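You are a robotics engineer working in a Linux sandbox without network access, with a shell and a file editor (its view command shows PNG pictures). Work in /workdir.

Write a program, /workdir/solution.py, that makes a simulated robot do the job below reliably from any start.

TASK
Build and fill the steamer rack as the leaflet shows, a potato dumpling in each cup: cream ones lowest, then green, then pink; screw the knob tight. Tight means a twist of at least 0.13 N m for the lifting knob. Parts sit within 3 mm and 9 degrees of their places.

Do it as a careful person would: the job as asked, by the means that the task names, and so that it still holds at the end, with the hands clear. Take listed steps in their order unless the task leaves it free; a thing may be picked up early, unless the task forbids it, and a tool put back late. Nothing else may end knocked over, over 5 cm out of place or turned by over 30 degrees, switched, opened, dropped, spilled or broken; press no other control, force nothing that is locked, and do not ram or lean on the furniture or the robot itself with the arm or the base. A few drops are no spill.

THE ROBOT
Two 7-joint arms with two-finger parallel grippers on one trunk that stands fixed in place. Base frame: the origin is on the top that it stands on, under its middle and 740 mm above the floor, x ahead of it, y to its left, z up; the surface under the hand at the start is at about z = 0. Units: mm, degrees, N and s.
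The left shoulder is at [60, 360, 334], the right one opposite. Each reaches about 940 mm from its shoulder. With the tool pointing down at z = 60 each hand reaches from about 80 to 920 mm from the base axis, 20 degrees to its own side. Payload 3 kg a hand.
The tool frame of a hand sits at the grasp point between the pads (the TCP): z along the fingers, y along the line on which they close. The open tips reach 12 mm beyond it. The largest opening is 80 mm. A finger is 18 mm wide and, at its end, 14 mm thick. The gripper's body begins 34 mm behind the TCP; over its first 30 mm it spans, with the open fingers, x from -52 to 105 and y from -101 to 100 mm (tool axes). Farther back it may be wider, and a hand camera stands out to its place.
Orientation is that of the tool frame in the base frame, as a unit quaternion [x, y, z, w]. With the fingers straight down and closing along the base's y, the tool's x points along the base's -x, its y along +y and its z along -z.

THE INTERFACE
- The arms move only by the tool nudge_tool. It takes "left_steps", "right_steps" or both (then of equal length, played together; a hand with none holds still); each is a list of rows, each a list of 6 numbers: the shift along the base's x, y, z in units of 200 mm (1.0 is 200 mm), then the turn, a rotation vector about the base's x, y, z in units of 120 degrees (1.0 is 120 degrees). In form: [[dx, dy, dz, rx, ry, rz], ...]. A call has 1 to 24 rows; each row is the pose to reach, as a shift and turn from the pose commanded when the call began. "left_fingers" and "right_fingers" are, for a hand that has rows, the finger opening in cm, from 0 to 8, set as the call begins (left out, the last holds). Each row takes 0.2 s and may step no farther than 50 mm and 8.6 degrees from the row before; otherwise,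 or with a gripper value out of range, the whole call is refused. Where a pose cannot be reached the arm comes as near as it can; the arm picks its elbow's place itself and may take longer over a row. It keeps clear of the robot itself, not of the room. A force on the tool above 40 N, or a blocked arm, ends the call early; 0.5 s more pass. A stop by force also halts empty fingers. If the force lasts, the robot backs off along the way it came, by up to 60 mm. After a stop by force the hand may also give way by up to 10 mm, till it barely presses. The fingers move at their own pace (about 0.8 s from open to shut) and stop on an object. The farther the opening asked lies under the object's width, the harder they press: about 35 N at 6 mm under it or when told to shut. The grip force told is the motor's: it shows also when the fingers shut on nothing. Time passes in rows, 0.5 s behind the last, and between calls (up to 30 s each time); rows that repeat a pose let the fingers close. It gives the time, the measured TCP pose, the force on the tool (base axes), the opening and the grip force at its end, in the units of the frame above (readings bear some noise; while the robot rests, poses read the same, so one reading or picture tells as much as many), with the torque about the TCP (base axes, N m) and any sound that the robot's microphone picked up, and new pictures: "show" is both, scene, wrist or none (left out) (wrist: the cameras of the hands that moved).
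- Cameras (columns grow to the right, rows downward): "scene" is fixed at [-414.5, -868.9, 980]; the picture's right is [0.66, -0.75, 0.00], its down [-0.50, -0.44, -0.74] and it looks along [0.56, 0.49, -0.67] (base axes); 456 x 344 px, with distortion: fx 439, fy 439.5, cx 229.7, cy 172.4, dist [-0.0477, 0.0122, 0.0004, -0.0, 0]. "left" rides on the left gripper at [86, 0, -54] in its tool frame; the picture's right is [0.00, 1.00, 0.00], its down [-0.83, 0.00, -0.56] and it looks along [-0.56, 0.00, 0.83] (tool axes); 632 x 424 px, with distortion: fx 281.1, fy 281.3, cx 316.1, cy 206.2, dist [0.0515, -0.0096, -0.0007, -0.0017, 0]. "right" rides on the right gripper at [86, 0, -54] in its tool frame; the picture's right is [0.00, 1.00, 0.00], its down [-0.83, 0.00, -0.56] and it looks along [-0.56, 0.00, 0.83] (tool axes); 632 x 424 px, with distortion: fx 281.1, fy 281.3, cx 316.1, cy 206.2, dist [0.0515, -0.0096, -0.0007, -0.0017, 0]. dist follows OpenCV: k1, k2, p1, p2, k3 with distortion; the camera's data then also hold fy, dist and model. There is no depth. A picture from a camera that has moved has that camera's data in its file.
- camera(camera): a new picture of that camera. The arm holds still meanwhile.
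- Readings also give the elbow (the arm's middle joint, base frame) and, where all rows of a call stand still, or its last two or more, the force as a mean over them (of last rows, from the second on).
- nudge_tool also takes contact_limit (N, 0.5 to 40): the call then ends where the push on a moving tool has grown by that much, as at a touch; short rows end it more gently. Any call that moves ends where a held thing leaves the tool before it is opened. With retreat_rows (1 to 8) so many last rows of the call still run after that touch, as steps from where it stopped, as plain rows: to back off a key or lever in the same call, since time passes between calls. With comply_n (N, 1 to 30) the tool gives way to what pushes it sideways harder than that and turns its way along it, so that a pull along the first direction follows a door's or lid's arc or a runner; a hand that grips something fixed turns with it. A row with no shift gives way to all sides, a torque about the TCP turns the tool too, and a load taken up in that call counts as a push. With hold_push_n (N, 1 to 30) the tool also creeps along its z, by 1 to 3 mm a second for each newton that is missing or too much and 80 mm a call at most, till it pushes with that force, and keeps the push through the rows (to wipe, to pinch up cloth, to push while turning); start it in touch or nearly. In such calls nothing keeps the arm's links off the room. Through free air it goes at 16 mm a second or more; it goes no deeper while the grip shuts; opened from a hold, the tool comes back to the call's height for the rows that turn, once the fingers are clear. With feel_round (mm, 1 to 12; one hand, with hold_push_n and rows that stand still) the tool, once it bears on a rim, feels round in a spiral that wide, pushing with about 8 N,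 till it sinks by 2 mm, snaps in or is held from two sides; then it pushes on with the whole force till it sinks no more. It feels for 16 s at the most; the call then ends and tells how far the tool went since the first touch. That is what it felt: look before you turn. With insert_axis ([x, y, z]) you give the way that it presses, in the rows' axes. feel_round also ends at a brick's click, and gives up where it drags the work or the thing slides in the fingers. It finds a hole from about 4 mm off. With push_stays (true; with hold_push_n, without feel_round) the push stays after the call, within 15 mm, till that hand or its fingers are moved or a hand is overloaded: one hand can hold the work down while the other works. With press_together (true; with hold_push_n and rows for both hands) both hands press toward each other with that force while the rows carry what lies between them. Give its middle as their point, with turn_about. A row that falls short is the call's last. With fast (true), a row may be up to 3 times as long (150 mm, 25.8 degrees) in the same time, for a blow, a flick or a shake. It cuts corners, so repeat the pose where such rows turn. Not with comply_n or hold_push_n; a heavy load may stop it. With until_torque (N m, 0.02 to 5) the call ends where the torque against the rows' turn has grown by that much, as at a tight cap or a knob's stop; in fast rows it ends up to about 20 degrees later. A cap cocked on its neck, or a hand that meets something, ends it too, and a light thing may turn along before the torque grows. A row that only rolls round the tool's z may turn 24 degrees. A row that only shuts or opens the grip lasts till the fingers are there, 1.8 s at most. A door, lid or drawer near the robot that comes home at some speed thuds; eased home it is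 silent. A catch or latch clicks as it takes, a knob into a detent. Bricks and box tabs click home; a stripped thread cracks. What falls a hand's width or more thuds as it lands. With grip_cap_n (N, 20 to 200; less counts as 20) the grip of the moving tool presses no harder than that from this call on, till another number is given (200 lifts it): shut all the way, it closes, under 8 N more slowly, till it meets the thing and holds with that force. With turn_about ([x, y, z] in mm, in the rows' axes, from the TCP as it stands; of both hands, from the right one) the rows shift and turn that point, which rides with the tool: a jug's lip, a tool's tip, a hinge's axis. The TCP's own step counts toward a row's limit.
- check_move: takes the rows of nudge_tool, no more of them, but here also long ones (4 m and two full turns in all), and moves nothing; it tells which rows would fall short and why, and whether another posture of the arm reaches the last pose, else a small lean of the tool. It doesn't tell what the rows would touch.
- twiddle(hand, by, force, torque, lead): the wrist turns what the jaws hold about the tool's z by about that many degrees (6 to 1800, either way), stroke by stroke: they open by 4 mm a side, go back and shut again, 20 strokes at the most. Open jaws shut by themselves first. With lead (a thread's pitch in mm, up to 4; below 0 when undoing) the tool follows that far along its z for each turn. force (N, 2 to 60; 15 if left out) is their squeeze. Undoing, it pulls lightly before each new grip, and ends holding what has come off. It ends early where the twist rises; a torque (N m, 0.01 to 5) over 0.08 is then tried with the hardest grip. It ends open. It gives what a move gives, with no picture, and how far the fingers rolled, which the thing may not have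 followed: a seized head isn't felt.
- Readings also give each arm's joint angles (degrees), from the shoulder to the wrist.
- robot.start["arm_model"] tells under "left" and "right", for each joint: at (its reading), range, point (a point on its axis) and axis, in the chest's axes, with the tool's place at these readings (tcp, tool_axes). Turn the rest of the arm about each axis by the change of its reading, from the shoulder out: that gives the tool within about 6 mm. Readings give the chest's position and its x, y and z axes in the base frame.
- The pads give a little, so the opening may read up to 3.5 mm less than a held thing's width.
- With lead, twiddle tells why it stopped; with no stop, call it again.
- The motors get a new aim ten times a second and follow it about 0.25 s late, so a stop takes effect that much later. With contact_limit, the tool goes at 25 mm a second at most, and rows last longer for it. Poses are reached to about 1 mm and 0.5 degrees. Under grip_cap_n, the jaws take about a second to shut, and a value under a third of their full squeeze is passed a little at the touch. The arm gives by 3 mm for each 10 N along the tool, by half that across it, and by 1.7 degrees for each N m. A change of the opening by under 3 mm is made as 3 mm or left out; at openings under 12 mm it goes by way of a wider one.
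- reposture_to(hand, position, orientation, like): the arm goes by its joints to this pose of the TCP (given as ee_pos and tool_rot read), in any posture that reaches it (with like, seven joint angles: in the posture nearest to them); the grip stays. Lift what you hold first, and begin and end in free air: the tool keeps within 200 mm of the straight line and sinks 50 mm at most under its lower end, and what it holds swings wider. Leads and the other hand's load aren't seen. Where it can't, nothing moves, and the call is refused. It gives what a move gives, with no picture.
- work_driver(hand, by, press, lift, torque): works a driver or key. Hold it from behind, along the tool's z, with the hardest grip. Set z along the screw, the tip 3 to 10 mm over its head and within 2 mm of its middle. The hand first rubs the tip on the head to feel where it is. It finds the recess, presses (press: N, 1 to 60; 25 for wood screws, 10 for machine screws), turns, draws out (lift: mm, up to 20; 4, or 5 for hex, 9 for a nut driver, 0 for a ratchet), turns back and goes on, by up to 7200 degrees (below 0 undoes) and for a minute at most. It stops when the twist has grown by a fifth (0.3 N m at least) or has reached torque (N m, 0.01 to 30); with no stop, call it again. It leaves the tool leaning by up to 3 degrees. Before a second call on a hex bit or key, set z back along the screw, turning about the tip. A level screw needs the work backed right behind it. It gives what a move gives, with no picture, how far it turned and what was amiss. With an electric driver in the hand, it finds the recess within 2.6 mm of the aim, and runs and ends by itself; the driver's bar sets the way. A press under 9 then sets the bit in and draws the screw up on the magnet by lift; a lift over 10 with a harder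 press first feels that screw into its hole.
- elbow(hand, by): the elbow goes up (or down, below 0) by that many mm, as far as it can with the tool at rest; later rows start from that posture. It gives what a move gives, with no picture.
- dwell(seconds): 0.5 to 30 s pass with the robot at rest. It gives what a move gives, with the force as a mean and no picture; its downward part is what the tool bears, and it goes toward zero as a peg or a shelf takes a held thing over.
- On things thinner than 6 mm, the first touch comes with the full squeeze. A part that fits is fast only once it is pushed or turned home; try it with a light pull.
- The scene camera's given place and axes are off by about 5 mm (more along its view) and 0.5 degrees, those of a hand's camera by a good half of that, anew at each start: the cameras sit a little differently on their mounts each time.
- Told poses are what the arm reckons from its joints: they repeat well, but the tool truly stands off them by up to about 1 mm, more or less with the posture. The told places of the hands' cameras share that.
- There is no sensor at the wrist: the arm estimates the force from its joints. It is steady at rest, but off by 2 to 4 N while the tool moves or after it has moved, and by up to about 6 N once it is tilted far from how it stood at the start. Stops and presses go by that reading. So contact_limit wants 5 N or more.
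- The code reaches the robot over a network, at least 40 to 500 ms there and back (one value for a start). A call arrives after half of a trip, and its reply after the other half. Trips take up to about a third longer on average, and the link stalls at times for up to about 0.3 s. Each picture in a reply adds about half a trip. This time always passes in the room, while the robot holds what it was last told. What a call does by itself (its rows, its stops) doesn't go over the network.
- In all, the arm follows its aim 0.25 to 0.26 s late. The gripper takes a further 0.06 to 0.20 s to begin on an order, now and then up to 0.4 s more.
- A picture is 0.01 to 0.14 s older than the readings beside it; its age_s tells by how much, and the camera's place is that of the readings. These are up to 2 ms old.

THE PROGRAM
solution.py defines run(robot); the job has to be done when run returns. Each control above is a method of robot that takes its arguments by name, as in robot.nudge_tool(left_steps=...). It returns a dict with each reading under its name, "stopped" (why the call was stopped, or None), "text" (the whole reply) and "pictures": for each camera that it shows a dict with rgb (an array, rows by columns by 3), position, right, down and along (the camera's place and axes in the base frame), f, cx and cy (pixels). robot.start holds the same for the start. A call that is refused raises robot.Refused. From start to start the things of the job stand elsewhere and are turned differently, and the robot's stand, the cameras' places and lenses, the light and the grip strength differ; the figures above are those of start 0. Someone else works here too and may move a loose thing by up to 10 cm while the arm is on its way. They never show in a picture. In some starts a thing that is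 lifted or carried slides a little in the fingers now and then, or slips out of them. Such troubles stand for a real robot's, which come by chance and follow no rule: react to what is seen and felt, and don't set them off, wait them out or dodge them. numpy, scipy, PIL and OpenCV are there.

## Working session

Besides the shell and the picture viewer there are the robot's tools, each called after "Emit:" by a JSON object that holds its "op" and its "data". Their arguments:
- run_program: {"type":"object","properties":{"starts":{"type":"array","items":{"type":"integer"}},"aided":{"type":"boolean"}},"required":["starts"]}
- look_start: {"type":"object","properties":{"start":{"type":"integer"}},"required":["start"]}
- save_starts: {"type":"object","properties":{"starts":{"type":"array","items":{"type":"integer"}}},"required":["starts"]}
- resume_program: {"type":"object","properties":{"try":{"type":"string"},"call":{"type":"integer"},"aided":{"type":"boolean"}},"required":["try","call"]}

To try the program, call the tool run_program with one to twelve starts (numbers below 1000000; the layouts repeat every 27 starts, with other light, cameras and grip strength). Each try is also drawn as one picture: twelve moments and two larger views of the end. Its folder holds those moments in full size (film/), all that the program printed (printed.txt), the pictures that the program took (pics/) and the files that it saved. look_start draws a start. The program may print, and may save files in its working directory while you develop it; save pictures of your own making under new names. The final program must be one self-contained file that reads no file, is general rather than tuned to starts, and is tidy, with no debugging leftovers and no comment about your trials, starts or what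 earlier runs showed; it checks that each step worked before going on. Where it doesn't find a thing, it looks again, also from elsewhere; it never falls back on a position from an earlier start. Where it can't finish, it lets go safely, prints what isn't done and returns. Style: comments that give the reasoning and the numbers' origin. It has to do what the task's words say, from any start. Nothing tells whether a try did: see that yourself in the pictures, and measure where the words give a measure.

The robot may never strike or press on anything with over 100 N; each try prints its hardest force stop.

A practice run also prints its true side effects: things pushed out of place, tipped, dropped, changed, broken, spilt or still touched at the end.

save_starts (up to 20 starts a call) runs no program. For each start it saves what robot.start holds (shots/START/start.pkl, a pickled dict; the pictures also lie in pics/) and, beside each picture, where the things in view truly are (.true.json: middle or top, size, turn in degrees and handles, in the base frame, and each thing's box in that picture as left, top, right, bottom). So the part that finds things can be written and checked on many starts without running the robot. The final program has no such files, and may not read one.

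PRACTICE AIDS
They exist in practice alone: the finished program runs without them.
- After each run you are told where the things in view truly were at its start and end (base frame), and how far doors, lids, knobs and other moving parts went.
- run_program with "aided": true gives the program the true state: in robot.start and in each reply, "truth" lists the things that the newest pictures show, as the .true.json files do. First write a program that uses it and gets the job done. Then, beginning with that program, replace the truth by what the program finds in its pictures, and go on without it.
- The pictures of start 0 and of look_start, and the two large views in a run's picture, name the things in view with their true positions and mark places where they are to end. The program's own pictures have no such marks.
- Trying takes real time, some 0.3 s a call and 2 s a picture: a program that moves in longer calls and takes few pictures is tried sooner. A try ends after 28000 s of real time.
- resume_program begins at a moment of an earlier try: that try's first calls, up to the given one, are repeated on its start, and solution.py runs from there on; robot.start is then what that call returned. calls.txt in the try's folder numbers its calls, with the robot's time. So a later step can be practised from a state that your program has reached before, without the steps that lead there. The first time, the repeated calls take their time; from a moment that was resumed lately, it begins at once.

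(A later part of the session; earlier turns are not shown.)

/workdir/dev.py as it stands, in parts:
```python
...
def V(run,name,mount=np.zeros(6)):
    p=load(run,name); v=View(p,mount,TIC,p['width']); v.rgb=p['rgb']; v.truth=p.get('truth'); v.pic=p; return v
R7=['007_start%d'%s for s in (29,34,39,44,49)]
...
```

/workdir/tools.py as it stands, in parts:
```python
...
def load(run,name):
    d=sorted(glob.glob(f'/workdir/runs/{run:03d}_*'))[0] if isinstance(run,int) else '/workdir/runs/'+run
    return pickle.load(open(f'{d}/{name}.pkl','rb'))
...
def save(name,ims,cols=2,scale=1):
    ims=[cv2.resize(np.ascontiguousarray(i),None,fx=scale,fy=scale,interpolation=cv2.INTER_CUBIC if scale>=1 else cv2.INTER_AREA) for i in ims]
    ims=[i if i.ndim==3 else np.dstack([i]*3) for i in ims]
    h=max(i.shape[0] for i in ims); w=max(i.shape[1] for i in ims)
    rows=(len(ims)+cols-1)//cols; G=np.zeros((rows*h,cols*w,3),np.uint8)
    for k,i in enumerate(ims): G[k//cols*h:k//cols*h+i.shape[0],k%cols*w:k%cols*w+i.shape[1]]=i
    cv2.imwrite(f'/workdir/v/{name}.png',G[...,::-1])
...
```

```bash
cd /workdir; cat src/30_find.py; cat src/40_room.py
```

```text
# ---------------------------------------------------------------- finding things
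# Tints counted from the table's blue: steel has a warmth of 0.15 to 0.4, wood and
# dumplings over 0.5. Greenness is about -0.04 for wood, 0 for steel, 0.09 for cream,
# 0.47 for green and -0.43 for pink dumplings.

def off_table(view, table):
    """1 where a pixel shows anything but the table; NaN behind the fingers."""
    warmth = view.tints(table)[..., 0]
    glare = view.log.min(2) > np.log(235)
    return np.where(view.free > 0, (warmth > 0.1) | glare, np.nan).astype(np.float32)


def ring_mean(image, inner, outer):
    """Mean of the known pixels in a ring round each pixel, and the share that is known."""
    r = np.hypot(*(np.indices((2 * int(outer) + 3,) * 2) - int(outer) - 1))
    kernel = ((r >= inner) & (r <= outer)).astype(np.float32)
    kernel /= kernel.sum()
    known = cv2.filter2D(np.isfinite(image).astype(np.float32), -1, kernel,
                         borderType=cv2.BORDER_CONSTANT)
    total = cv2.filter2D(np.nan_to_num(image), -1, kernel, borderType=cv2.BORDER_CONSTANT)
    return total / np.maximum(known, 1e-3), known


def peaks(score, least, spacing):
    """Rows and columns of the local maxima over `least`, the best first."""
    score = np.nan_to_num(score, nan=-9).astype(np.float32)
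    tops = np.argwhere((score >= cv2.dilate(score, np.ones((5, 5)))) & (score > least))
    kept = []
    for top in sorted(tops, key=lambda t: -score[tuple(t)]):
        if all(np.hypot(*(top - k)) > spacing for k in kept):
            kept.append(top)
    return [tuple(k) for k in kept]


def vertex(before, at, after):
    """Where the parabola through three samples peaks, from the middle one."""
    return np.clip((before - after) / np.minimum(2 * (before - 2 * at + after), -1e-9), -1, 1)


def below_camera(view, z):
    """Middle and half width of the square at height z that the picture covers best."""
    middle = view.on_level(view.K[:2, 2], z)[0]
    return middle, min(1.1 * np.linalg.norm(middle - view.eye), 480)


def edge_points(view, image, points, normals, reach):
    """Slides each point along its normal to where the image rises most steeply.
    Returns the moved points of those that met an edge."""
    steps = np.linspace(-reach, reach, 41)
    line = points[:, None] + steps[:, None] * normals[:, None]
    values = cv2.GaussianBlur(look_up(image, view.project(line)), (7, 1), 1.2)
    rise = np.nan_to_num(np.gradient(values, axis=1))
    rows, k = np.arange(len(points)), rise[:, 1:-1].argmax(1) + 1
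    best = rise[rows, k]
    shift = steps[k] + vertex(rise[rows, k - 1], best, rise[rows, k + 1]) * reach / 20
    met = view.sees(line).all(1) & (best > 0.3 * np.median(best)) & (abs(shift) < 0.9 * reach)
    return (points + shift[:, None] * normals)[met], met


def fit_circle(view, image, centre, radius, reach):
    """The level circle near the given one across which the image rises outwards:
    its centre, its radius and the share of its outline that agrees."""
    normals = ring(1, 0, 72)
    centre, share = np.array(centre, float), 0.0
    for span in (reach, reach * 0.6):
        found, _ = edge_points(view, image, centre + radius * normals, normals, span)
        if len(found) < 18:
            return centre, radius, 0.0
        fit = least_squares(lambda x: np.hypot(*(found[:, :2] - x[:2]).T) - x[2],
                            [*centre[:2], radius], loss="cauchy", f_scale=reach / 12)
        centre[:2], radius = fit.x[:2], fit.x[2]
        share = np.sum(abs(fit.fun) < reach / 5) / len(normals)
    return centre, radius, share


def find_discs(view, table, kinds):
    """Steel discs on the table's blue. `kinds` maps a name to the radius and height of its
    rim; the result lists (name, centre, score), the best first."""
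    step, found = 1.5, []
    solid = off_table(view, table)
    steel = solid * (view.tints(table)[..., 0] < 0.52)
    for name, (radius, z) in kinds.items():
        middle, half = below_camera(view, z)
        inside, points = view.flat(steel, middle, half, step)
        outside, _ = view.flat(steel, middle, half, step)
        inner, known = ring_mean(inside, (radius - 6) / step, (radius - 1) / step)
        outer, _ = ring_mean(outside, (radius + 1.5) / step, (radius + 6) / step)
        score = np.where(known > 0.7, inner - outer, 0)
        found += [(name, points[k], score[k]) for k in peaks(score, 0.62, 60 / step)]
    kept = []
    for disc in sorted(found, key=lambda d: -d[2]):
        if all(apart(disc[1], k[1]) > 50 for k in kept):
            kept.append(disc)
    return kept


def find_dumplings(view, table, support):
    """(colour, centre) of each dumpling; `support` tells the height that it lies on."""
    tints = view.tints(table)
    warmth, green = tints[..., 0], tints[..., 1]
    masks = {"cream": (warmth > 0.48) & (green > 0.025) & (green < 0.22),
             "green": (warmth > 0.4) & (green > 0.22), "pink": (warmth > 0.4) & (green < -0.22)}
    found = []
    for colour, mask in masks.items():
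        mask = cv2.morphologyEx((mask & (view.free > 0)).astype(np.uint8), cv2.MORPH_OPEN,
                                disc_kernel(7))
        outlines = cv2.findContours(mask, cv2.RETR_EXTERNAL, cv2.CHAIN_APPROX_NONE)[0]
        for outline in outlines:
            blob = cv2.drawContours(np.zeros_like(mask), [outline], 0, 1, -1)
            depth = cv2.distanceTransform(blob, cv2.DIST_L2, 5)
            edge = outline[:, 0].astype(float)
            clear = cv2.erode(view.free, np.ones((7, 7)), borderValue=0)
            edge = edge[look_up(clear, edge, 0) > 0.5]
            for row, column in peaks(depth, max(5, 0.75 * depth.max()), 1.6 * depth.max()):
                near = edge[np.hypot(*(edge - [column, row]).T) < 1.9 * depth[row, column]]
                if len(near) < 3.5 * depth[row, column]:
                    continue
                z = support(view.on_level([column, row], DUMPLING_H)[0]) + DUMPLING_H / 2
                centre, size = fit_dumpling(view, near, view.on_level([column, row], z)[0])
                if 0.8 < size < 1.15:
                    found.append((colour, centre))
    return found


def fit_dumpling(view, outline, guess):
    """Centre, at the height of the guess, and relative size of the flattened ball that the
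    rays through the outline touch. Stretched in z it is a true ball."""
    stretch = np.array([1, 1, 2 * DUMPLING_R / DUMPLING_H])
    rays = view.rays(outline) * stretch
    rays /= np.linalg.norm(rays, axis=1, keepdims=True)

    def misses(x):
        to_centre = (at_height(x, guess[2]) - view.eye) * stretch
        return np.linalg.norm(np.cross(rays, to_centre), axis=1) - x[2]

    fit = least_squares(misses, [*guess[:2], DUMPLING_R], loss="cauchy", f_scale=0.7)
    is_round = np.median(abs(fit.fun)) < 1.2
    return at_height(fit.x, guess[2]), is_round * fit.x[2] / DUMPLING_R


def find_tubes(view, z):
    """Centres of tube ends that face up at height z: a dark bore in a closed bright ring."""
    step = 1.0
    middle, half = below_camera(view, z)
    grey, points = view.flat(np.where(view.free > 0, view.grey, np.nan), middle, half, step)
    bore, known = ring_mean(grey, 0, 4.5 / step)
    smooth = blur(grey, 0.8 / step)
    rim = np.sort([np.roll(smooth, np.round(d[:2] / step).astype(int), (0, 1))
                   for d in ring(9.3, 0, 16)], axis=0)[1]
    found = []
    for k in peaks(np.where(known > 0.95, rim - bore, 0), 0.4, 15 / step):
        centre, radius, share = fit_circle(view, view.grey, points[k], TUBE_BORE, 3.0)
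        if share > 0.6 and abs(radius - TUBE_BORE) < 1.3:
            found.append(centre)
    return found


def find_knobs(view, table):
    """Centres of black, knob-sized lumps with the bare table round them."""
    step = 1.5
    middle, half = below_camera(view, KNOB_H - 8)
    grey, points = view.flat(np.where(view.free > 0, view.grey, np.nan), middle, half, step)
    solid, _ = view.flat(off_table(view, table), middle, half, step)
    warmth, _ = view.flat(view.tints(table)[..., 0], middle, half, step)
    core, known = ring_mean(grey, 0, 12 / step)
    around, known_around = ring_mean(grey, 26 / step, 32 / step)
    likely = ((known > 0.95) & (known_around > 0.5)
              & (ring_mean(solid, 26 / step, 32 / step)[0] < 0.5)
              & (ring_mean(solid, 0, 12 / step)[0] > 0.6)
              & (ring_mean(warmth, 0, 12 / step)[0] < 0.45))
    return [points[k] for k in peaks(np.where(likely, around - core, 0), 0.5, 30 / step)]


CUPS = CUP_AT * heading(np.arange(4) * 90.0 + 45)
CUP_DOTS = np.vstack([[0, 0, 0], ring(8.0, 0, 4), ring(15.2, 0, 12)])
TRAY_DOTS = (CUPS[:, None] + CUP_DOTS).reshape(-1, 3) + DOT_Z * UP


def find_dots(view, origin, axes):
    """The perforations round a tray's guessed pose, as points in the plane of its dots."""
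    step = 0.4
    grey, points = view.flat(view.grey, origin + axes[:, 2] * DOT_Z, 100, step, axes)
    smooth = blur(grey, 1.0 / step)
    xx, yy, xy = (cv2.Sobel(smooth, -1, *order, scale=0.25 / step ** 2)
                  for order in ((2, 0), (0, 2), (1, 1)))
    # A dot curves up in every direction; an edge or a groove does not.
    dip = np.nan_to_num((xx + yy) / 2 - np.hypot((xx - yy) / 2, xy))
    top = (dip >= cv2.dilate(dip, np.ones((9, 9)))) & (dip > 0.03)
    i, j = np.nonzero(top[1:-1, 1:-1])
    i, j = i + 1, j + 1
    bowl = np.nan_to_num(xx + yy)
    di = vertex(bowl[i - 1, j], bowl[i, j], bowl[i + 1, j])
    dj = vertex(bowl[i, j - 1], bowl[i, j], bowl[i, j + 1])
    dots = points[i, j] + step * (di[:, None] * axes[:, 0] + dj[:, None] * axes[:, 1])
    return dots[view.sees(dots)] if len(dots) else dots


def cup_centres(dots):
    """The dots that have four others evenly round them and a ring of more beyond."""
    if len(dots) < 17:
        return np.zeros((0, 3))
    distance, index = cKDTree(dots).query(dots, 17)
    inner = distance[:, 1:5].mean(1)
    lopsided = np.linalg.norm(dots[index[:, 1:5]].mean(1) - dots, axis=1)
    outer = (abs(distance[:, 5:] / inner[:, None] - 1.9) < 0.25).sum(1)
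    return dots[(abs(inner - 8) < 2) & (lopsided < 0.7) & (outer >= 8)
                & (np.ptp(distance[:, 1:5], axis=1) < 2)]


class TrayFit:
    """A tray's pose (the middle of its underside and its axes) from its perforations."""

    def __init__(self, origin, axes):
        self.origin, self.axes = np.array(origin, float), axes
        self.model = self.pixels = np.zeros((0, 3))

    @property
    def yaw(self):
        return bearing(self.axes[:, 0])

    @property
    def tilt(self):
        return np.degrees(np.arccos(min(self.axes[2, 2], 1.0)))

    def solve(self, view, model, pixels, level=False):
        def placed(x):
            return self.origin + x[:3], turned(x[3:]) @ self.axes

        def misses(x):
            origin, axes = placed(x)
            stay = x[[2, 3, 4]] * (3.0 if level else 0.02)
            return np.r_[(view.project(model @ axes.T + origin) - pixels).ravel(), stay]

        self.origin, self.axes = placed(least_squares(misses, np.zeros(6), loss="soft_l1",
                                                      f_scale=0.5).x)

    def refine(self, view, level=False):
        """From a pose that is right within 3 mm; tells how many dots agree."""
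        for tolerance in (3.2, 1.5, 0.7):
            dots = find_dots(view, self.origin, self.axes)
            if len(dots) < 10:
                return 0
            distance, index = cKDTree(dots).query(TRAY_DOTS @ self.axes.T + self.origin)
            near = distance < tolerance
            if near.sum() < 10:
                return 0
            self.model, self.pixels = TRAY_DOTS[near], view.project(dots[index[near]])
            self.solve(view, self.model, self.pixels, level)
        return len(self.model)


def fit_tray(view, origin, axes):
    """The tray within some 20 mm and 20 degrees of tilt of this pose, or None."""
    centres = cup_centres(find_dots(view, origin, axes))
    local = (centres - origin) @ axes
    keep = abs(np.hypot(local[:, 0], local[:, 1]) - CUP_AT) < 24
    centres, local = centres[keep], local[keep]
    if not 3 <= len(centres) <= 4:
        return None
    # Neighbouring cups lie along the tray's axes; the tray looks the same every 90 degrees.
    sides = [a - b for i, a in enumerate(local) for b in local[:i] if apart(a, b) < 80]
    turn = np.angle(np.sum(np.exp(4j * np.radians(bearing(np.array(sides))))), deg=True) / 4
    which = cKDTree(CUPS @ spin(turn).T).query(local)[1]
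    if len(set(which)) < len(which):
        return None
    tray = TrayFit(origin, axes @ spin(turn))
    tray.solve(view, CUPS[which] + DOT_Z * UP, view.project(centres))
    return tray if tray.refine(view) >= 35 else None


def calibrate(views, trays, mount):
    """The camera's mount that makes several views of one tray on the table agree."""
    first = trays[0]
    quarters = [np.round((t.yaw - first.yaw) / 90) * 90 for t in trays]

    def misses(x):
        out = []
        for k, (view, tray) in enumerate(zip(views, trays)):
            # The arm's own pose is good to some 0.3 mm and 0.05 degrees from view to view.
            slack = x[10 + 6 * k:16 + 6 * k]
            view.remount(x[:6] + slack)
            points = tray.model @ spin(x[9] + quarters[k]).T + x[6:9]
            out += [(view.project(points) - tray.pixels).ravel() / 0.2,
                    slack / [0.3, 0.3, 0.3, 0.05, 0.05, 0.05]]
        return np.concatenate(out + [[x[8] / 0.5]])

    start = np.r_[mount, first.origin[:2], 0, first.yaw, np.zeros(6 * len(views))]
    fit = least_squares(misses, start, loss="soft_l1")
    for view in views:
        view.remount(fit.x[:6])
    return fit.x[:6], np.abs(fit.x[10:].reshape(-1, 6)[:, :3]).max()


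def fit_hole(view, centre):
    """Centre and yaw of the dark square hole near this point of a hub's top, or None."""
    grey, points = view.flat(view.grey, centre, 22, 0.4)
    inner, outer = ring_mean(grey, 0, 4.5 / 0.4)[0], ring_mean(grey, 8.5 / 0.4, 11.5 / 0.4)[0]
    spots = peaks(outer - inner, 0.4, 20)
    if not spots:
        return None
    x = np.r_[points[spots[0]][:2], 0.0, HOLE_HALF]
    around = look_up(view.grey, view.project(points[spots[0]] + ring(6.5, 0, 72)))
    x[2] = np.angle(np.sum(around * np.exp(4j * np.radians(np.arange(72) * 5))), deg=True) / 4
    sides = np.repeat(np.arange(4) * 90.0, 9)
    along = np.tile(np.linspace(-3.8, 3.8, 9), 4)[:, None]
    for reach in (2.5, 1.5):
        normals = heading(x[2] + sides)
        start = at_height(x, centre[2]) + x[3] * normals + along * heading(x[2] + sides + 90)
        found, met = edge_points(view, view.grey, start, normals, reach)
        if met.sum() < 24:
            return None
        fit = least_squares(lambda y: ((found - at_height(y, 0)) * heading(y[2] + sides[met])).sum(1)
                            - y[3], x, loss="cauchy", f_scale=0.2)
        x = fit.x
    if abs(x[3] - HOLE_HALF) > 0.9 or np.median(abs(fit.fun)) > 0.25:
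        return None
    return at_height(x, centre[2]), x[2]


def fit_post(views, guess, lowest, yaws):
    """Place and yaw of the square post from its outline in views from several sides, and
    how well the weakest outline shows. Only the part above `lowest` is used."""
    across, heights = np.arange(-16, 16.01, 0.1), np.arange(lowest, POST_SHOULDER - 4, 1.0)
    profiles = []
    for view in views:
        ahead = at_height(guess - view.eye, 0)
        reach = np.linalg.norm(ahead)
        side = np.cross(UP, ahead) / reach
        # On an upright plane through the post, its edges are upright lines.
        points = at_height(guess, 0) + heights[:, None, None] * UP + across[:, None] * side
        strip = cv2.GaussianBlur(look_up(np.exp(view.log), view.project(points)), (15, 5), 2.5)
        strip[~view.sees(points)] = np.nan
        slope = np.gradient(strip, axis=1) / np.nanmean(strip, axis=(1, 2), keepdims=True)
        steep = np.sqrt(np.nan_to_num(np.linalg.norm(slope, axis=2))).mean(0)
        profiles.append((ahead / reach, side, reach, steep / np.median(steep)))

    def strengths(centres, yaw):
        corners = centres[:, None] + ring(POST_HALF * 2 ** 0.5, 0, 4) @ spin(yaw + 45).T
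        out = []
        for view, (ahead, side, reach, steep) in zip(views, profiles):
            seen = (corners - view.eye) @ side / ((corners - view.eye) @ ahead) * reach
            out += [np.interp(edge, across, steep) for edge in (seen.min(1), seen.max(1))]
        return np.array(out)

    best = at_height(guess, 0)
    for span, step, turns in ((4, 0.2, yaws), (0.4, 0.04, None)):
        a = np.arange(-span, span + step / 2, step)
        centres = best + np.stack(np.meshgrid(a, a, [0.0]), -1).reshape(-1, 3)
        turns = yaw + np.arange(-3, 3.1, 0.25) if turns is None else turns
        scores = np.array([strengths(centres, t).sum(0) for t in turns])
        t, c = np.unravel_index(scores.argmax(), scores.shape)
        best, yaw = centres[c], turns[t]
    return best, yaw, strengths(best[None], yaw).min()


def finger_boxes(opening):
    """Both fingers as boxes (low and high corner) in the tool's frame: tip, slant, root."""
    boxes = []
    for x, y0, y1, z0, z1 in ((9, 0, 15, -7, 12), (10, 8, 21, -16, -7), (10.5, 11, 27, -36, -16)):
        for side in (1, -1):
            ys = sorted([side * (opening / 2 + y0), side * (opening / 2 + y1)])
            boxes.append([[-x, ys[0], z0], [x, ys[1], z1]])
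    return np.array(boxes, float)


def box_corners(low, high):
    return np.where(np.indices((2, 2, 2)).reshape(3, -1).T, high, low)
```

```bash
cd /workdir; cat lib0.py; cat kin.py; cat dev.py; cat tools.py; cat t2.py; cat ex5.py
```

```text
import numpy as np, pickle
from scipy.spatial.transform import Rotation as Rot
DOWN = Rot.from_quat([0,1,0,0])
def ori(yaw=0, pitch=0):
    # pitch>0: fingers lean forward (away from the camera side)
    return Rot.from_euler('z',yaw,degrees=True)*Rot.from_euler('y',-pitch,degrees=True)*DOWN
class Arm:
    def __init__(s, robot, side):
        s.r=robot; s.side=side; s.last=robot.start
        s.p=np.array(robot.start[side+'_ee_pos'],float); s.R=Rot.from_quat(robot.start[side+'_tool_rot'])
    def go(s,p=None,R=None,grip=None,step=45,turn=8,hold=0,**kw):
        p=s.p if p is None else np.array(p,float); R=s.R if R is None else R
        d=p-s.p; rv=(R*s.R.inv()).as_rotvec(degrees=True)
        n=max(1,int(np.ceil(max(np.linalg.norm(d)/step,np.linalg.norm(rv)/turn))))
        if n+hold>24:
            r=s.go(s.p+d/2,Rot.from_rotvec(rv/2,degrees=True)*s.R,grip,step,turn,0,**kw)
            if r['stopped']: return r
            return s.go(p,R,None,step,turn,hold,**kw)
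        rows=[[*(d*k/n/200),*(rv*k/n/120)] for k in list(range(1,n+1))+[n]*hold]
        a={s.side+'_steps':[[float(x) for x in r] for r in rows]}
        if grip is not None: a[s.side+'_fingers']=grip/10
        r=s.r.nudge_tool(**a,**kw); s.last=r
        s.p,s.R=p,R
        m=np.array(r[s.side+'_ee_pos']); mR=Rot.from_quat(r[s.side+'_tool_rot'])
        if r['stopped'] or np.linalg.norm(m-p)>3 or (mR*R.inv()).magnitude()>0.03:
            print('!!',s.side,'aim',p,'at',m,(r['stopped'] or r['text'].split('\n')[-1])[:90])
            s.p=m; s.R=mR
        return r
    def info(s,tag=''):
        r=s.last; print(tag,{k[len(s.side)+1:]:v for k,v in r.items() if k.startswith(s.side)},r['t'],r['stopped'])
    def pic(s,name):
        r=s.r.camera(camera=s.side); p=dict(r['pictures'][s.side]); p['tcp']=s.last[s.side+'_ee_pos']; p['rot']=s.last[s.side+'_tool_rot']; p['width']=s.last[s.side+'_width']; p['truth']=r.get('truth')
        pickle.dump(p,open(name+'.pkl','wb')); return p
    def aim(s,target,dist,R):
        cam=np.array(target,float)-R.apply([-0.56,0,0.828])*dist
        return cam-R.apply([86,0,-54])
def tr(p,names):
    for t in p['truth']['things'] if isinstance(p['truth'],dict) else p['truth']:
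        if any(n in t['name'] for n in names) and 'box' in t: print('     T',t['name'],t['centre'],t['yaw'],t['tilt'],t['size'])
def sh(A,tag):
    r=A.last; s=A.side; print(tag,r[s+'_ee_pos'],'F',r[s+'_wrist_force'],'M',r[s+'_moment'],'w',r[s+'_width'],r[s+'_grasp_force'],[ (k,v) for k,v in r.items() if 'sound' in k or 'heard' in k])
import numpy as np
from lib0 import ori,Rot
SHOULDER=np.array([60,-360,334.])
Q7=np.radians(np.arange(-204,115,4.))
def postures(p,R,S=SHOULDER):
    X,Y,Z=(R[...,None,:,k] for k in range(3))
    x6=-np.cos(Q7)[:,None]*X+np.sin(Q7)[:,None]*Y
    wrist=p[...,None,:]-207*Z-88*x6
    d=wrist-S; dot=lambda a,b:(a*b).sum(-1)
    a,b=316*384-82.5**2,82.5*700
    with np.errstate(invalid='ignore'):
        q4=np.arctan2(b,a)+np.arccos((dot(d,d)-316**2-384**2-2*82.5**2)/2/np.hypot(a,b))
        w1=316*np.cos(q4)+82.5*np.sin(q4)+384; w2=-316*np.sin(q4)+82.5*np.cos(q4)-82.5
        dz,dx=dot(d,Z),dot(d,x6)
        q6=np.arctan2(dx,dz)%(2*np.pi)-np.arccos(w1/np.hypot(dz,dx))
    f=np.cos(q6)[...,None]*Z+np.sin(q6)[...,None]*x6
    e2=(d-w1[...,None]*f)/w2[...,None]
    elbow=wrist-384*f+82.5*e2
    u=np.cos(q4)[...,None]*f-np.sin(q4)[...,None]*e2
    a4=np.cross(f,e2); a6=np.cross(x6,Z)
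    q5=np.arctan2(dot(np.cross(a4,a6),f),dot(a4,a6))
    return dict(q2=np.degrees(np.arccos(np.clip(u[...,2],-1,1))),q4=np.degrees(q4),q5=np.degrees(q5),q6=np.degrees(q6),elbow=elbow,wrist=wrist,a4=a4)
if __name__=='__main__':
  np.set_printoptions(suppress=True,precision=0,linewidth=200)
  for p,q,j in [([384.2,-209.4,214.7],[0,1,0,0],[-6.9,-26.4,34.9,160.6,21.6,43.9,9.0]),([429.5,-86.8,390.7],[0.626,-0.624,-0.331,-0.331],[25.8,-25.9,-3.1,146.8,66.0,55.0,-106.5]),([374.9,-295.9,158.0],[-0.646,0.717,0.177,0.193],[14.1,-18.2,-11.7,169.2,50.8,34.9,-125.1]),([495.7,5.8,18.3],[-0.293,0.876,-0.12,-0.364],[29.6,60.4,13.9,72.8,-8.7,93.3,7.7])]:
    s=postures(np.array(p),Rot.from_quat(q).as_matrix()); k=np.argmin(abs(np.degrees(Q7)-j[6])); b=np.nanargmax(s['elbow'][:,2])
    print(j); 
    for i in (k,b): print('  ',np.array([s[n][i] for n in('q2','q4','q5','q6')]),np.degrees(Q7[i]).round(),s['elbow'][i])
  def best(p,yaw,pit):
    s=postures(np.array(p,float),ori(yaw,pit).as_matrix()); ok=(s['q4']<170)&(s['q2']<94)&(s['q6']>-28)&(s['q6']<174)&(abs(s['q5'])<158)
    return np.where(ok,s['elbow'][:,2],0).max()
  yaws=np.arange(-150,211,20); print('yaw      ',yaws)
  for r in (140,180,220,250,280,320):
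    for pit in (15,0,-15,-25,-35,-45): print(r,'%4d'%pit,np.array([best([60+r,-360,40],y,pit) for y in yaws]))
import glob, pickle, os, sys
from tools import load, save, plane
exec(''.join(open(f).read() for f in sorted(glob.glob('/workdir/src/[0-9]*.py'))))
np.set_printoptions(suppress=True,precision=2,linewidth=170)
_s=pickle.load(open('/workdir/shots/0/start.pkl','rb')); _p=_s['pictures']['right']; _A=camera_axes(_p)
TIC=(_A.T@(np.array(_s['right_ee_pos'])-_p['position']),_A.T@Rotation.from_quat(_s['right_tool_rot']).as_matrix())
def V(run,name,mount=np.zeros(6)):
    p=load(run,name); v=View(p,mount,TIC,p['width']); v.rgb=p['rgb']; v.truth=p.get('truth'); v.pic=p; return v
R7=['007_start%d'%s for s in (29,34,39,44,49)]
def u8(a,lo,hi): return (np.clip((np.nan_to_num(a)-lo)/(hi-lo),0,1)*255).astype(np.uint8)
import pickle, numpy as np, cv2, glob, sys
def load(run,name):
    d=sorted(glob.glob(f'/workdir/runs/{run:03d}_*'))[0] if isinstance(run,int) else '/workdir/runs/'+run
    return pickle.load(open(f'{d}/{name}.pkl','rb'))
def proj(p,X):
    X=np.asarray(X,float)-p['position']
    z=X@p['along']; x=X@p['right']/z; y=X@p['down']/z
    k1,k2,p1,p2,k3=p['dist']; r2=x*x+y*y; g=1+k1*r2+k2*r2*r2
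    xd=x*g+2*p1*x*y+p2*(r2+2*x*x); yd=y*g+p1*(r2+2*y*y)+2*p2*x*y
    return np.stack([p['cx']+p['f']*xd,p['cy']+p['fy']*yd],-1)
def ray(p,uv):
    K=np.array([[p['f'],0,p['cx']],[0,p['fy'],p['cy']],[0,0,1]])
    n=cv2.undistortPoints(np.asarray(uv,float).reshape(-1,1,2),K,np.array(p['dist'],float)).reshape(-1,2)
    return n[:,:1]*p['right']+n[:,1:]*p['down']+p['along']
def onz(p,uv,z):
    d=ray(p,uv); return p['position']+d*((z-p['position'][2])/d[:,2:])
def top(p,c,z,half,res):
    n=int(2*half/res); a=(np.arange(n)-(n-1)/2)*res
    Y,X=np.meshgrid(c[1]-a,c[0]-a)
    uv=proj(p,np.stack([X,Y,np.full_like(X,z)],-1)).astype(np.float32)
    return cv2.remap(p['rgb'],uv[...,0],uv[...,1],cv2.INTER_CUBIC)
def save(name,ims,cols=2,scale=1):
    ims=[cv2.resize(np.ascontiguousarray(i),None,fx=scale,fy=scale,interpolation=cv2.INTER_CUBIC if scale>=1 else cv2.INTER_AREA) for i in ims]
    ims=[i if i.ndim==3 else np.dstack([i]*3) for i in ims]
    h=max(i.shape[0] for i in ims); w=max(i.shape[1] for i in ims)
    rows=(len(ims)+cols-1)//cols; G=np.zeros((rows*h,cols*w,3),np.uint8)
    for k,i in enumerate(ims): G[k//cols*h:k//cols*h+i.shape[0],k%cols*w:k%cols*w+i.shape[1]]=i
    cv2.imwrite(f'/workdir/v/{name}.png',G[...,::-1])
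def plane(p,o,u,v,ur,vr,res,grid=10):
    a=np.arange(ur[0],ur[1],res); b=np.arange(vr[1],vr[0],-res)
    A,B=np.meshgrid(a,b); X=np.array(o,float)+A[...,None]*np.array(u,float)+B[...,None]*np.array(v,float)
    uv=proj(p,X).astype(np.float32); im=cv2.remap(p['rgb'],uv[...,0],uv[...,1],cv2.INTER_CUBIC)
    ov=im.copy()
    for g in range(int(np.ceil(ur[0]/grid))*grid,int(ur[1]),grid):
        x=int(round((g-ur[0])/res)); cv2.line(ov,(x,0),(x,im.shape[0]),(255,255,0),1)
    for g in range(int(np.ceil(vr[0]/grid))*grid,int(vr[1]),grid):
        y=int(round((vr[1]-g)/res)); cv2.line(ov,(0,y),(im.shape[1],y),(255,255,0),1)
    im=cv2.addWeighted(im,0.75,ov,0.25,0)
    for g in range(int(np.ceil(ur[0]/grid))*grid,int(ur[1]),grid):
        cv2.putText(im,str(g),(int(round((g-ur[0])/res))+1,10),0,0.33,(255,0,0),1)
    for g in range(int(np.ceil(vr[0]/grid))*grid,int(vr[1]),grid):
        cv2.putText(im,str(g),(0,int(round((vr[1]-g)/res))-1),0,0.33,(255,0,0),1)
    return im
def side(p,c,ur,vr,res,grid=10):
    d=np.array([c[0],c[1],0])-p['position']; d[2]=0; d/=np.linalg.norm(d)
    return plane(p,[c[0],c[1],0],[d[1],-d[0],0],[0,0,1],ur,vr,res,grid)
from dev import *
import time
for r in R7+['005']:
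    if r=='005':
        vs=[V(5,n) for n in ['cal1','cal2','cal4']]; ts=[fit_tray(v,np.array([458,-23,0.]),np.eye(3)) for v in vs]; print(calibrate(vs,ts,np.zeros(6))); break
    t=table_tint(V(r,'s1')); T=V(r,'s2').truth; print(r)
    c=np.array(min([x for x in T if 'tray' in x['name']],key=lambda x:np.hypot(x['centre'][0]-460,x['centre'][1]))['centre'])*[1,1,0.]
    t0=time.time(); vs=[V(r,n) for n in ['c1','c2','c3']]; ts=[fit_tray(v,c,np.eye(3)) for v in vs]
    m,e=calibrate(vs,ts,np.zeros(6)); print(' mount',m,round(e,2),[len(x.model) for x in ts],'t',round(time.time()-t0,1)); pickle.dump(m,open(f'runs/{r}/mount.pkl','wb'))
    x=fit_tray(V(r,'c0',m),c,np.eye(3)); print(' far',x and (x.origin-c,round(x.yaw,1),round(x.tilt,2),len(x.model)),'hole',fit_hole(vs[0],at_height(c,18)))
    for n in ['s0','s1','s2','u1','b0']:
        v=V(r,n,m); t0=time.time()
        D=find_discs(v,t,dict(tray=(TRAY_R,3),foot=(FOOT_R,FOOT_RIM),lid=(LID_R,2))); U=find_tubes(v,28); K=find_knobs(v,t); P=find_dumplings(v,t,lambda p:10)
        def err(c,k): 
            L=[np.array(x['centre'][:2]) for x in v.truth if k in x['name']]; d=min((c[:2]-l for l in L),key=np.linalg.norm,default=np.array([99,99])); return d
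        E=np.array([err(c,'dumpl') for _,c in P]).reshape(-1,2); E=E[np.hypot(*E.T)<25]
        print('  ',n,[(a,round(float(s),2)) for a,c,s in D],'tubes',[c[:2].round().tolist() for c in U],'knob',[k[:2].round().tolist() for k in K],''.join(a[0] for a,_ in P),(E.mean(0),E.std(0)) if len(E) else '',round(time.time()-t0,1))
    vs=[V(r,n,m) for n in ['p1','p2','p3']]; f=[x for x in vs[-1].truth if 'foot' in x['name']][0]; c=np.array(f['centre'])*[1,1,0.]
    p,y,q=fit_post(vs,c,45,np.arange(0,90,2.)); print(' post',p-c,round(wrap(y-f['yaw'],90),1),round(q,2),[ (lambda a:(a[0][:2]-p[:2],round(a[1],1)))(fit_circle(v,-v.tints(t)[...,0],at_height(c,FOOT_RIM),FOOT_R,6)) for v in vs[:2]])
def run(robot):
    L=Arm(robot,'left'); R=Arm(robot,'right'); Z=np.array([0,0,1.])
    L.go([330,640,330],ori(45))
    def cam(c,yaw,pit,name):
        O=ori(yaw,pit); R.go(np.array(c,float)-O.apply([86,0,-54]),O,hold=2); return R.pic(name)
    R.go(R.p*[1,1,0]+330*Z)
    cam([430,-420,420],0,-34,'s0'); cam([430,-130,420],0,-34,'s1'); p=cam([430,160,420],0,-34,'s2')
    T=p['truth']
    t=min([t for t in T if 'tray' in t['name']],key=lambda t:np.hypot(t['centre'][0]-460,t['centre'][1])); c=np.array(t['centre'])*[1,1,0]
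    cam(c+[0,0,330],0,-34,'c0')
    for k,(yaw,pit,h) in enumerate([(-10,-34,190),(125,-34,190),(60,-10,190)]):
        O=ori(yaw,pit); R.go(R.aim(c,h,O),O,hold=2); R.pic(f'c{k+1}')
    R.go(R.p*[1,1,0]+260*Z)
    f=np.array([t for t in T if 'foot' in t['name']][0]['centre'])*[1,1,0]
    cam(f+[0,0,350],45,-45,'p0')
    for k,d in enumerate([(-20,55),(55,-20),(-45,-45)]):
        cam(f+[*d,315],45,-45,f'p{k+1}')
    cam([220,-170,320],45,-45,'u0')
    cam([210,-130,180],60,-45,'u1')
    R.go(R.p+150*Z)
    cam([280,-490,230],-20,-40,'b0')
```

View /workdir/start0/pics/000_scene.png

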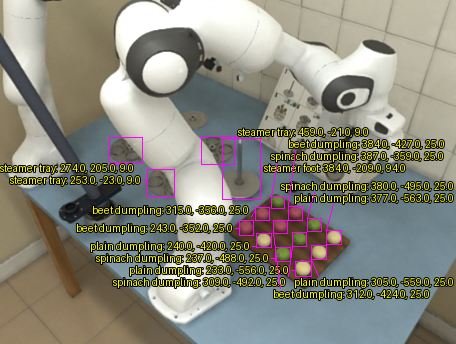

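```bash
cd /workdir; python -c "
from dev import *
r=R7[0]
save('a',[V(r,n).rgb for n in ['s0','s1','s2','u0']],2,1)
"; cat shots/0/pics/*scene.true.json | head -c 2500
```

```text
{"time_s": 0.0, "things": [{"name": "steamer foot", "centre": [384.0, -209.0, 94.0], "size": [136.0, 136.0, 189.0], "yaw": -96.0, "tilt": 0, "foot_top_z": [0.0, 189.0], "box": [222, 138, 260, 199]}, {"name": "plain dumpling", "centre": [233.0, -556.0, 25.0], "size": [40.0, 38.0, 29.0], "yaw": -93.0, "tilt": 0, "foot_top_z": [10.0, 39.0], "box": [295, 261, 311, 276]}, {"name": "plain dumpling", "centre": [377.0, -563.0, 25.0], "size": [40.0, 38.0, 29.0], "yaw": -93.0, "tilt": 0, "foot_top_z": [10.0, 39.0], "box": [326, 230, 341, 244]}, {"name": "plain dumpling", "centre": [305.0, -559.0, 25.0], "size": [40.0, 38.0, 29.0], "yaw": -93.0, "tilt": 0, "foot_top_z": [10.0, 39.0], "box": [311, 245, 326, 259]}, {"name": "plain dumpling", "centre": [240.0, -420.0, 25.0], "size": [40.0, 38.0, 29.0], "yaw": -93.0, "tilt": 0, "foot_top_z": [10.0, 39.0], "box": [256, 233, 271, 247]}, {"name": "steamer tray", "centre": [253.0, -23.0, 9.0], "size": [152.0, 152.0, 18.0], "yaw": -80.0, "tilt": 0, "foot_top_z": [0.0, 18.0], "box": [147, 169, 174, 196]}, {"name": "spinach dumpling", "centre": [380.0, -495.0, 25.0], "size": [40.0, 38.0, 29.0], "yaw": -93.0, "tilt": 0, "foot_top_z": [10.0, 39.0], "box": [307, 218, 321, 231]}, {"name": "spinach dumpling", "centre": [387.0, -359.0, 25.0], "size": [40.0, 38.0, 29.0], "yaw": -93.0, "tilt": 0, "foot_top_z": [10.0, 39.0], "box": [271, 196, 284, 208]}, {"name": "spinach dumpling", "centre": [237.0, -488.0, 25.0], "size": [40.0, 38.0, 29.0], "yaw": -93.0, "tilt": 0, "foot_top_z": [10.0, 39.0], "box": [275, 247, 290, 261]}, {"name": "spinach dumpling", "centre": [309.0, -492.0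, 25.0], "size": [40.0, 38.0, 29.0], "yaw": -93.0, "tilt": 0, "foot_top_z": [10.0, 39.0], "box": [292, 232, 306, 246]}, {"name": "steamer tray", "centre": [459.0, -21.0, 9.0], "size": [152.0, 152.0, 18.0], "yaw": -95.0, "tilt": 0, "foot_top_z": [0.0, 18.0], "box": [201, 136, 234, 164]}, {"name": "beet dumpling", "centre": [312.0, -424.0, 25.0], "size": [40.0, 38.0, 29.0], "yaw": -93.0, "tilt": 0, "foot_top_z": [10.0, 39.0], "box": [273, 220, 287, 233]}, {"name": "beet dumpling", "centre": [384.0, -427.0, 25.0], "size": [40.0, 38.0, 29.0], "yaw": -93.0, "tilt": 0, "foot_top_z": [10.0, 39.0], "box": [288, 206, 302, 220]}, {"name": "beet dumpling", "centre": [243.0, -352.0, 25.0], "size": [40.0, 38.0, 29.0], "yaw": -93.0, "tilt": 0, "foot_top_z": [10.0, 39.0], "box": [239, 220, 253, 235]}, {"name": "beet dumpling", "centre": [315.0, -356.0, 25.0], "size": [40.0, 38.0,
```

View /workdir/v/a.png

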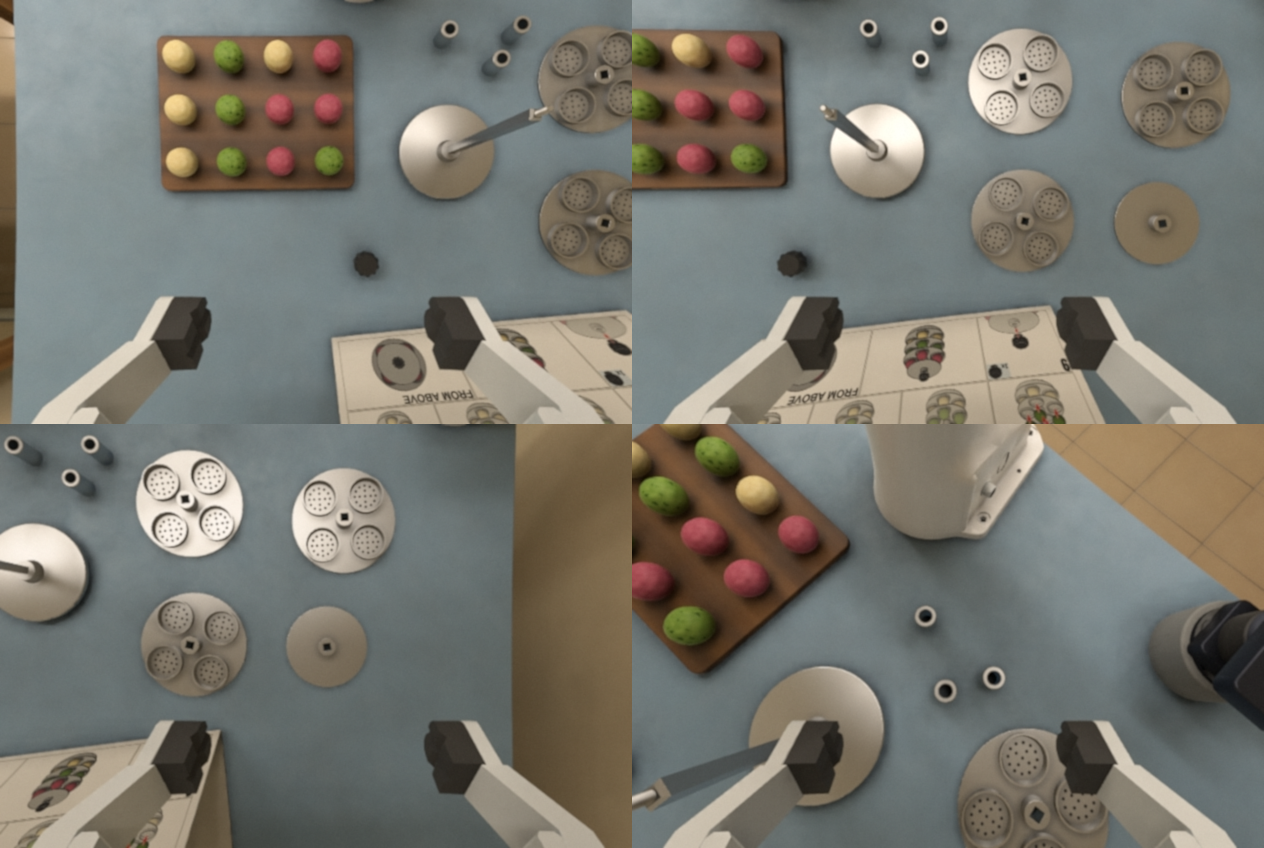

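```bash
cd /workdir; python -c "
from dev import *
import json
s=pickle.load(open('shots/0/start.pkl','rb'))
print(s.keys()); m=s['arm_model']['right']; print(m)
for n in range(27):
    T={}
    for f in glob.glob(f'shots/{n}/pics/*.true.json'):
        for t in json.load(open(f))['things']: T[(t['name'],tuple(t['centre']))]=t
    s=pickle.load(open(f'shots/{n}/start.pkl','rb'))
    f=[t for t in T.values() if 'foot' in t['name']]; d=np.array([t['centre'] for t in T.values() if 'dumpl' in t['name']])
    print(n,f and (f[0]['centre'][:2],f[0]['yaw']),len(d),d.min(0)[:2],d.max(0)[:2],[t['centre'][:2] for t in T.values() if 'tube' in t['name']],np.round(s['right_ee_pos']),np.round(s['left_ee_pos']))
"
```

```text
dict_keys(['stopped', 'text', 't', 'left_ee_pos', 'left_tool_rot', 'left_wrist_force', 'left_moment', 'left_width', 'left_grasp_force', 'left_joint angles', 'left_elbow', 'right_ee_pos', 'right_tool_rot', 'right_wrist_force', 'right_moment', 'right_width', 'right_grasp_force', 'right_joint angles', 'right_elbow', 'chest position', 'chest axes', 'pictures', 'arm_model'])
{'at': [-30.45, -25.17, 0.88, 149.19, 0.48, 55.97, -29.84], 'range': [[-164.0, 164.0], [-99.0, 99.0], [-164.0, 164.0], [6.0, 174.0], [-164.0, 164.0], [-33.0, 179.0], [-209.0, 119.0]], 'point': [[60.0, -360.0, 0.0], [60.0, -360.0, 0.0], [-55.8, -291.9, 286.0], [9.2, -328.6, 321.1], [325.4, -509.8, 174.6], [325.4, -509.8, 174.6], [401.7, -553.7, 67.6]], 'axis': [[0.0, 0.0, 1.0], [0.5068, 0.8621, 0.0], [-0.3666, 0.2155, 0.9051], [0.4948, 0.869, -0.0065], [0.7184, -0.4132, -0.5596], [0.4989, 0.8667, 0.0005], [0.0003, 0.0004, -1.0]], 'slides': [False, False, False, False, False, False, False], 'tcp': [401.7, -553.6, -32.4], 'tool_axes': [[-1.0, 0.0015, -0.0003], [0.0015, 1.0, 0.0004], [0.0003, 0.0004,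 -1.0]]}
0 ([384.0, -209.0], -96.0) 12 [ 233. -563.] [ 387. -352.] [] [ 402. -554.  301.] [552. -18. 269.]
1 ([320.0, -204.0], -89.0) 11 [ 198. -621.] [ 379. -392.] [[206.0, -159.0], [193.0, -208.0]] [ 372. -408.  340.] [555. -86. 337.]
2 ([348.0, -232.0], -95.0) 11 [ 220. -610.] [ 368. -402.] [[181.0, -142.0], [225.0, -168.0]] [ 422. -467.  359.] [ 589. -108.  275.]
3 ([379.0, -217.0], -109.0) 11 [ 193. -604.] [ 392. -366.] [[175.0, -142.0], [245.0, -140.0]] [ 291. -441.  344.] [535. -28. 355.]
4 ([338.0, -216.0], -77.0) 11 [ 210. -599.] [ 400. -366.] [[180.0, -158.0], [223.0, -157.0]] [ 465. -494.  348.] [556. -66. 313.]
5 ([328.0, -199.0], -88.0) 11 [ 230. -589.] [ 382. -380.] [[198.0, -143.0], [177.0, -195.0]] [ 344. -531.  314.] [549. -10. 269.]
6 ([337.0, -196.0], -83.0) 11 [ 206. -618.] [ 409. -378.] [[186.0, -154.0], [206.0, -215.0]] [  69. -780.  351.] [ 587. -106.  274.]
7 ([393.0, -225.0], -108.0) 11 [ 223. -617.] [ 404. -389.] [[273.0, -258.0], [221.0, -159.0]] [ 382. -575.  281.] [552. -94. 249.]
8 ([343.0, -200.0], -98.0) 11 [ 202. -602.] [ 407. -362.] [[191.0, -141.0], [192.0, -207.0]] [ 377. -450.  284.] [557. -54. 298.]
9 ([333.0, -230.0], -89.0) 11 [ 231. -621.] [ 385. -407.] [[232.0, -129.0], [183.0, -179.0]] [ 403. -528.  301.] [ 593. -102.  318.]
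10 ([396.0, -215.0], -102.0) 11 [ 205. -609.] [ 406. -370.] [[181.0, -221.0], [238.0, -151.0]] [ 372. -538.  258.] [485. -22. 346.]
11 ([333.0, -199.0], -94.0) 11 [ 239. -617.] [ 385. -411.] [[188.0, -156.0], [228.0, -169.0]] [ 412. -486.  314.] [578. -40. 349.]
12 ([378.0, -217.0], -78.0) 12 [ 207. -615.] [ 370. -398.] [] [ 427. -492.  308.] [ 524. -104.  327.]
13 ([345.0, -219.0], -113.0) 11 [ 244. -600.] [ 399. -389.] [[167.0, -185.0], [213.0, -154.0]] [ 452. -524.  359.] [556. -64. 342.]
14 ([350.0, -215.0], -62.0) 9 [ 180. -595.] [ 388. -379.] [[164.0, -220.0], [200.0, -137.0], [215.0, -227.0]] [ 384. -497.  332.] [534. -84. 262.]
15 ([377.0, -229.0], -108.0) 12 [ 246. -588.] [ 394. -380.] [[258.0, -197.0]] [ 372. -559.  311.] [485. -19. 286.]
16 ([321.0, -235.0], -88.0) 11 [ 210. -601.] [ 390. -374.] [[223.0, -147.0], [216.0, -195.0]] [ 410. -525.  359.] [595. -86. 327.]
17 ([329.0, -236.0], -97.0) 11 [ 217. -597.] [ 382. -378.] [[173.0, -172.0], [216.0, -202.0]] [ 370. -518.  298.] [643. -40. 296.]
18 ([370.0, -237.0], -87.0) 11 [ 230. -583.] [ 374. -378.] [[163.0, -180.0], [245.0, -195.0]] [ 359. -518.  341.] [558. -43. 317.]
19 ([373.0, -229.0], -84.0) 12 [ 180. -615.] [ 385. -374.] [] [ 407. -433.  261.] [642. -57. 262.]
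20 ([385.0, -217.0], -103.0) 11 [ 229. -590.] [ 384. -378.] [[247.0, -149.0], [217.0, -200.0]] [ 360. -439.  280.] [620. -31. 258.]
21 ([361.0, -192.0], -88.0) 11 [ 217. -616.] [ 361. -412.] [[199.0, -149.0], [249.0, -145.0]] [ 439. -509.  335.] [552. -41. 350.]
22 ([375.0, -206.0], -93.0) 12 [ 224. -610.] [ 398. -386.] [[249.0, -215.0]] [ 403. -537.  272.] [611. -28. 336.]
23 ([387.0, -215.0], -114.0) 11 [ 233. -606.] [ 409. -381.] [[174.0, -229.0], [246.0, -191.0]] [ 411. -429.  358.] [585. -40. 332.]
24 ([357.0, -237.0], -95.0) 11 [ 259. -571.] [ 405. -365.] [[200.0, -157.0], [192.0, -218.0]] [ 458. -494.  359.] [480. -73. 359.]
25 ([384.0, -230.0], -88.0) 11 [ 219. -614.] [ 374. -403.] [[225.0, -137.0], [265.0, -189.0]] [ 430. -530.  334.] [572. -24. 250.]
26 ([329.0, -200.0], -90.0) 11 [ 202. -580.] [ 408. -339.] [[197.0, -139.0], [230.0, -189.0]] [ 407. -505.  358.] [557. -47. 354.]
```

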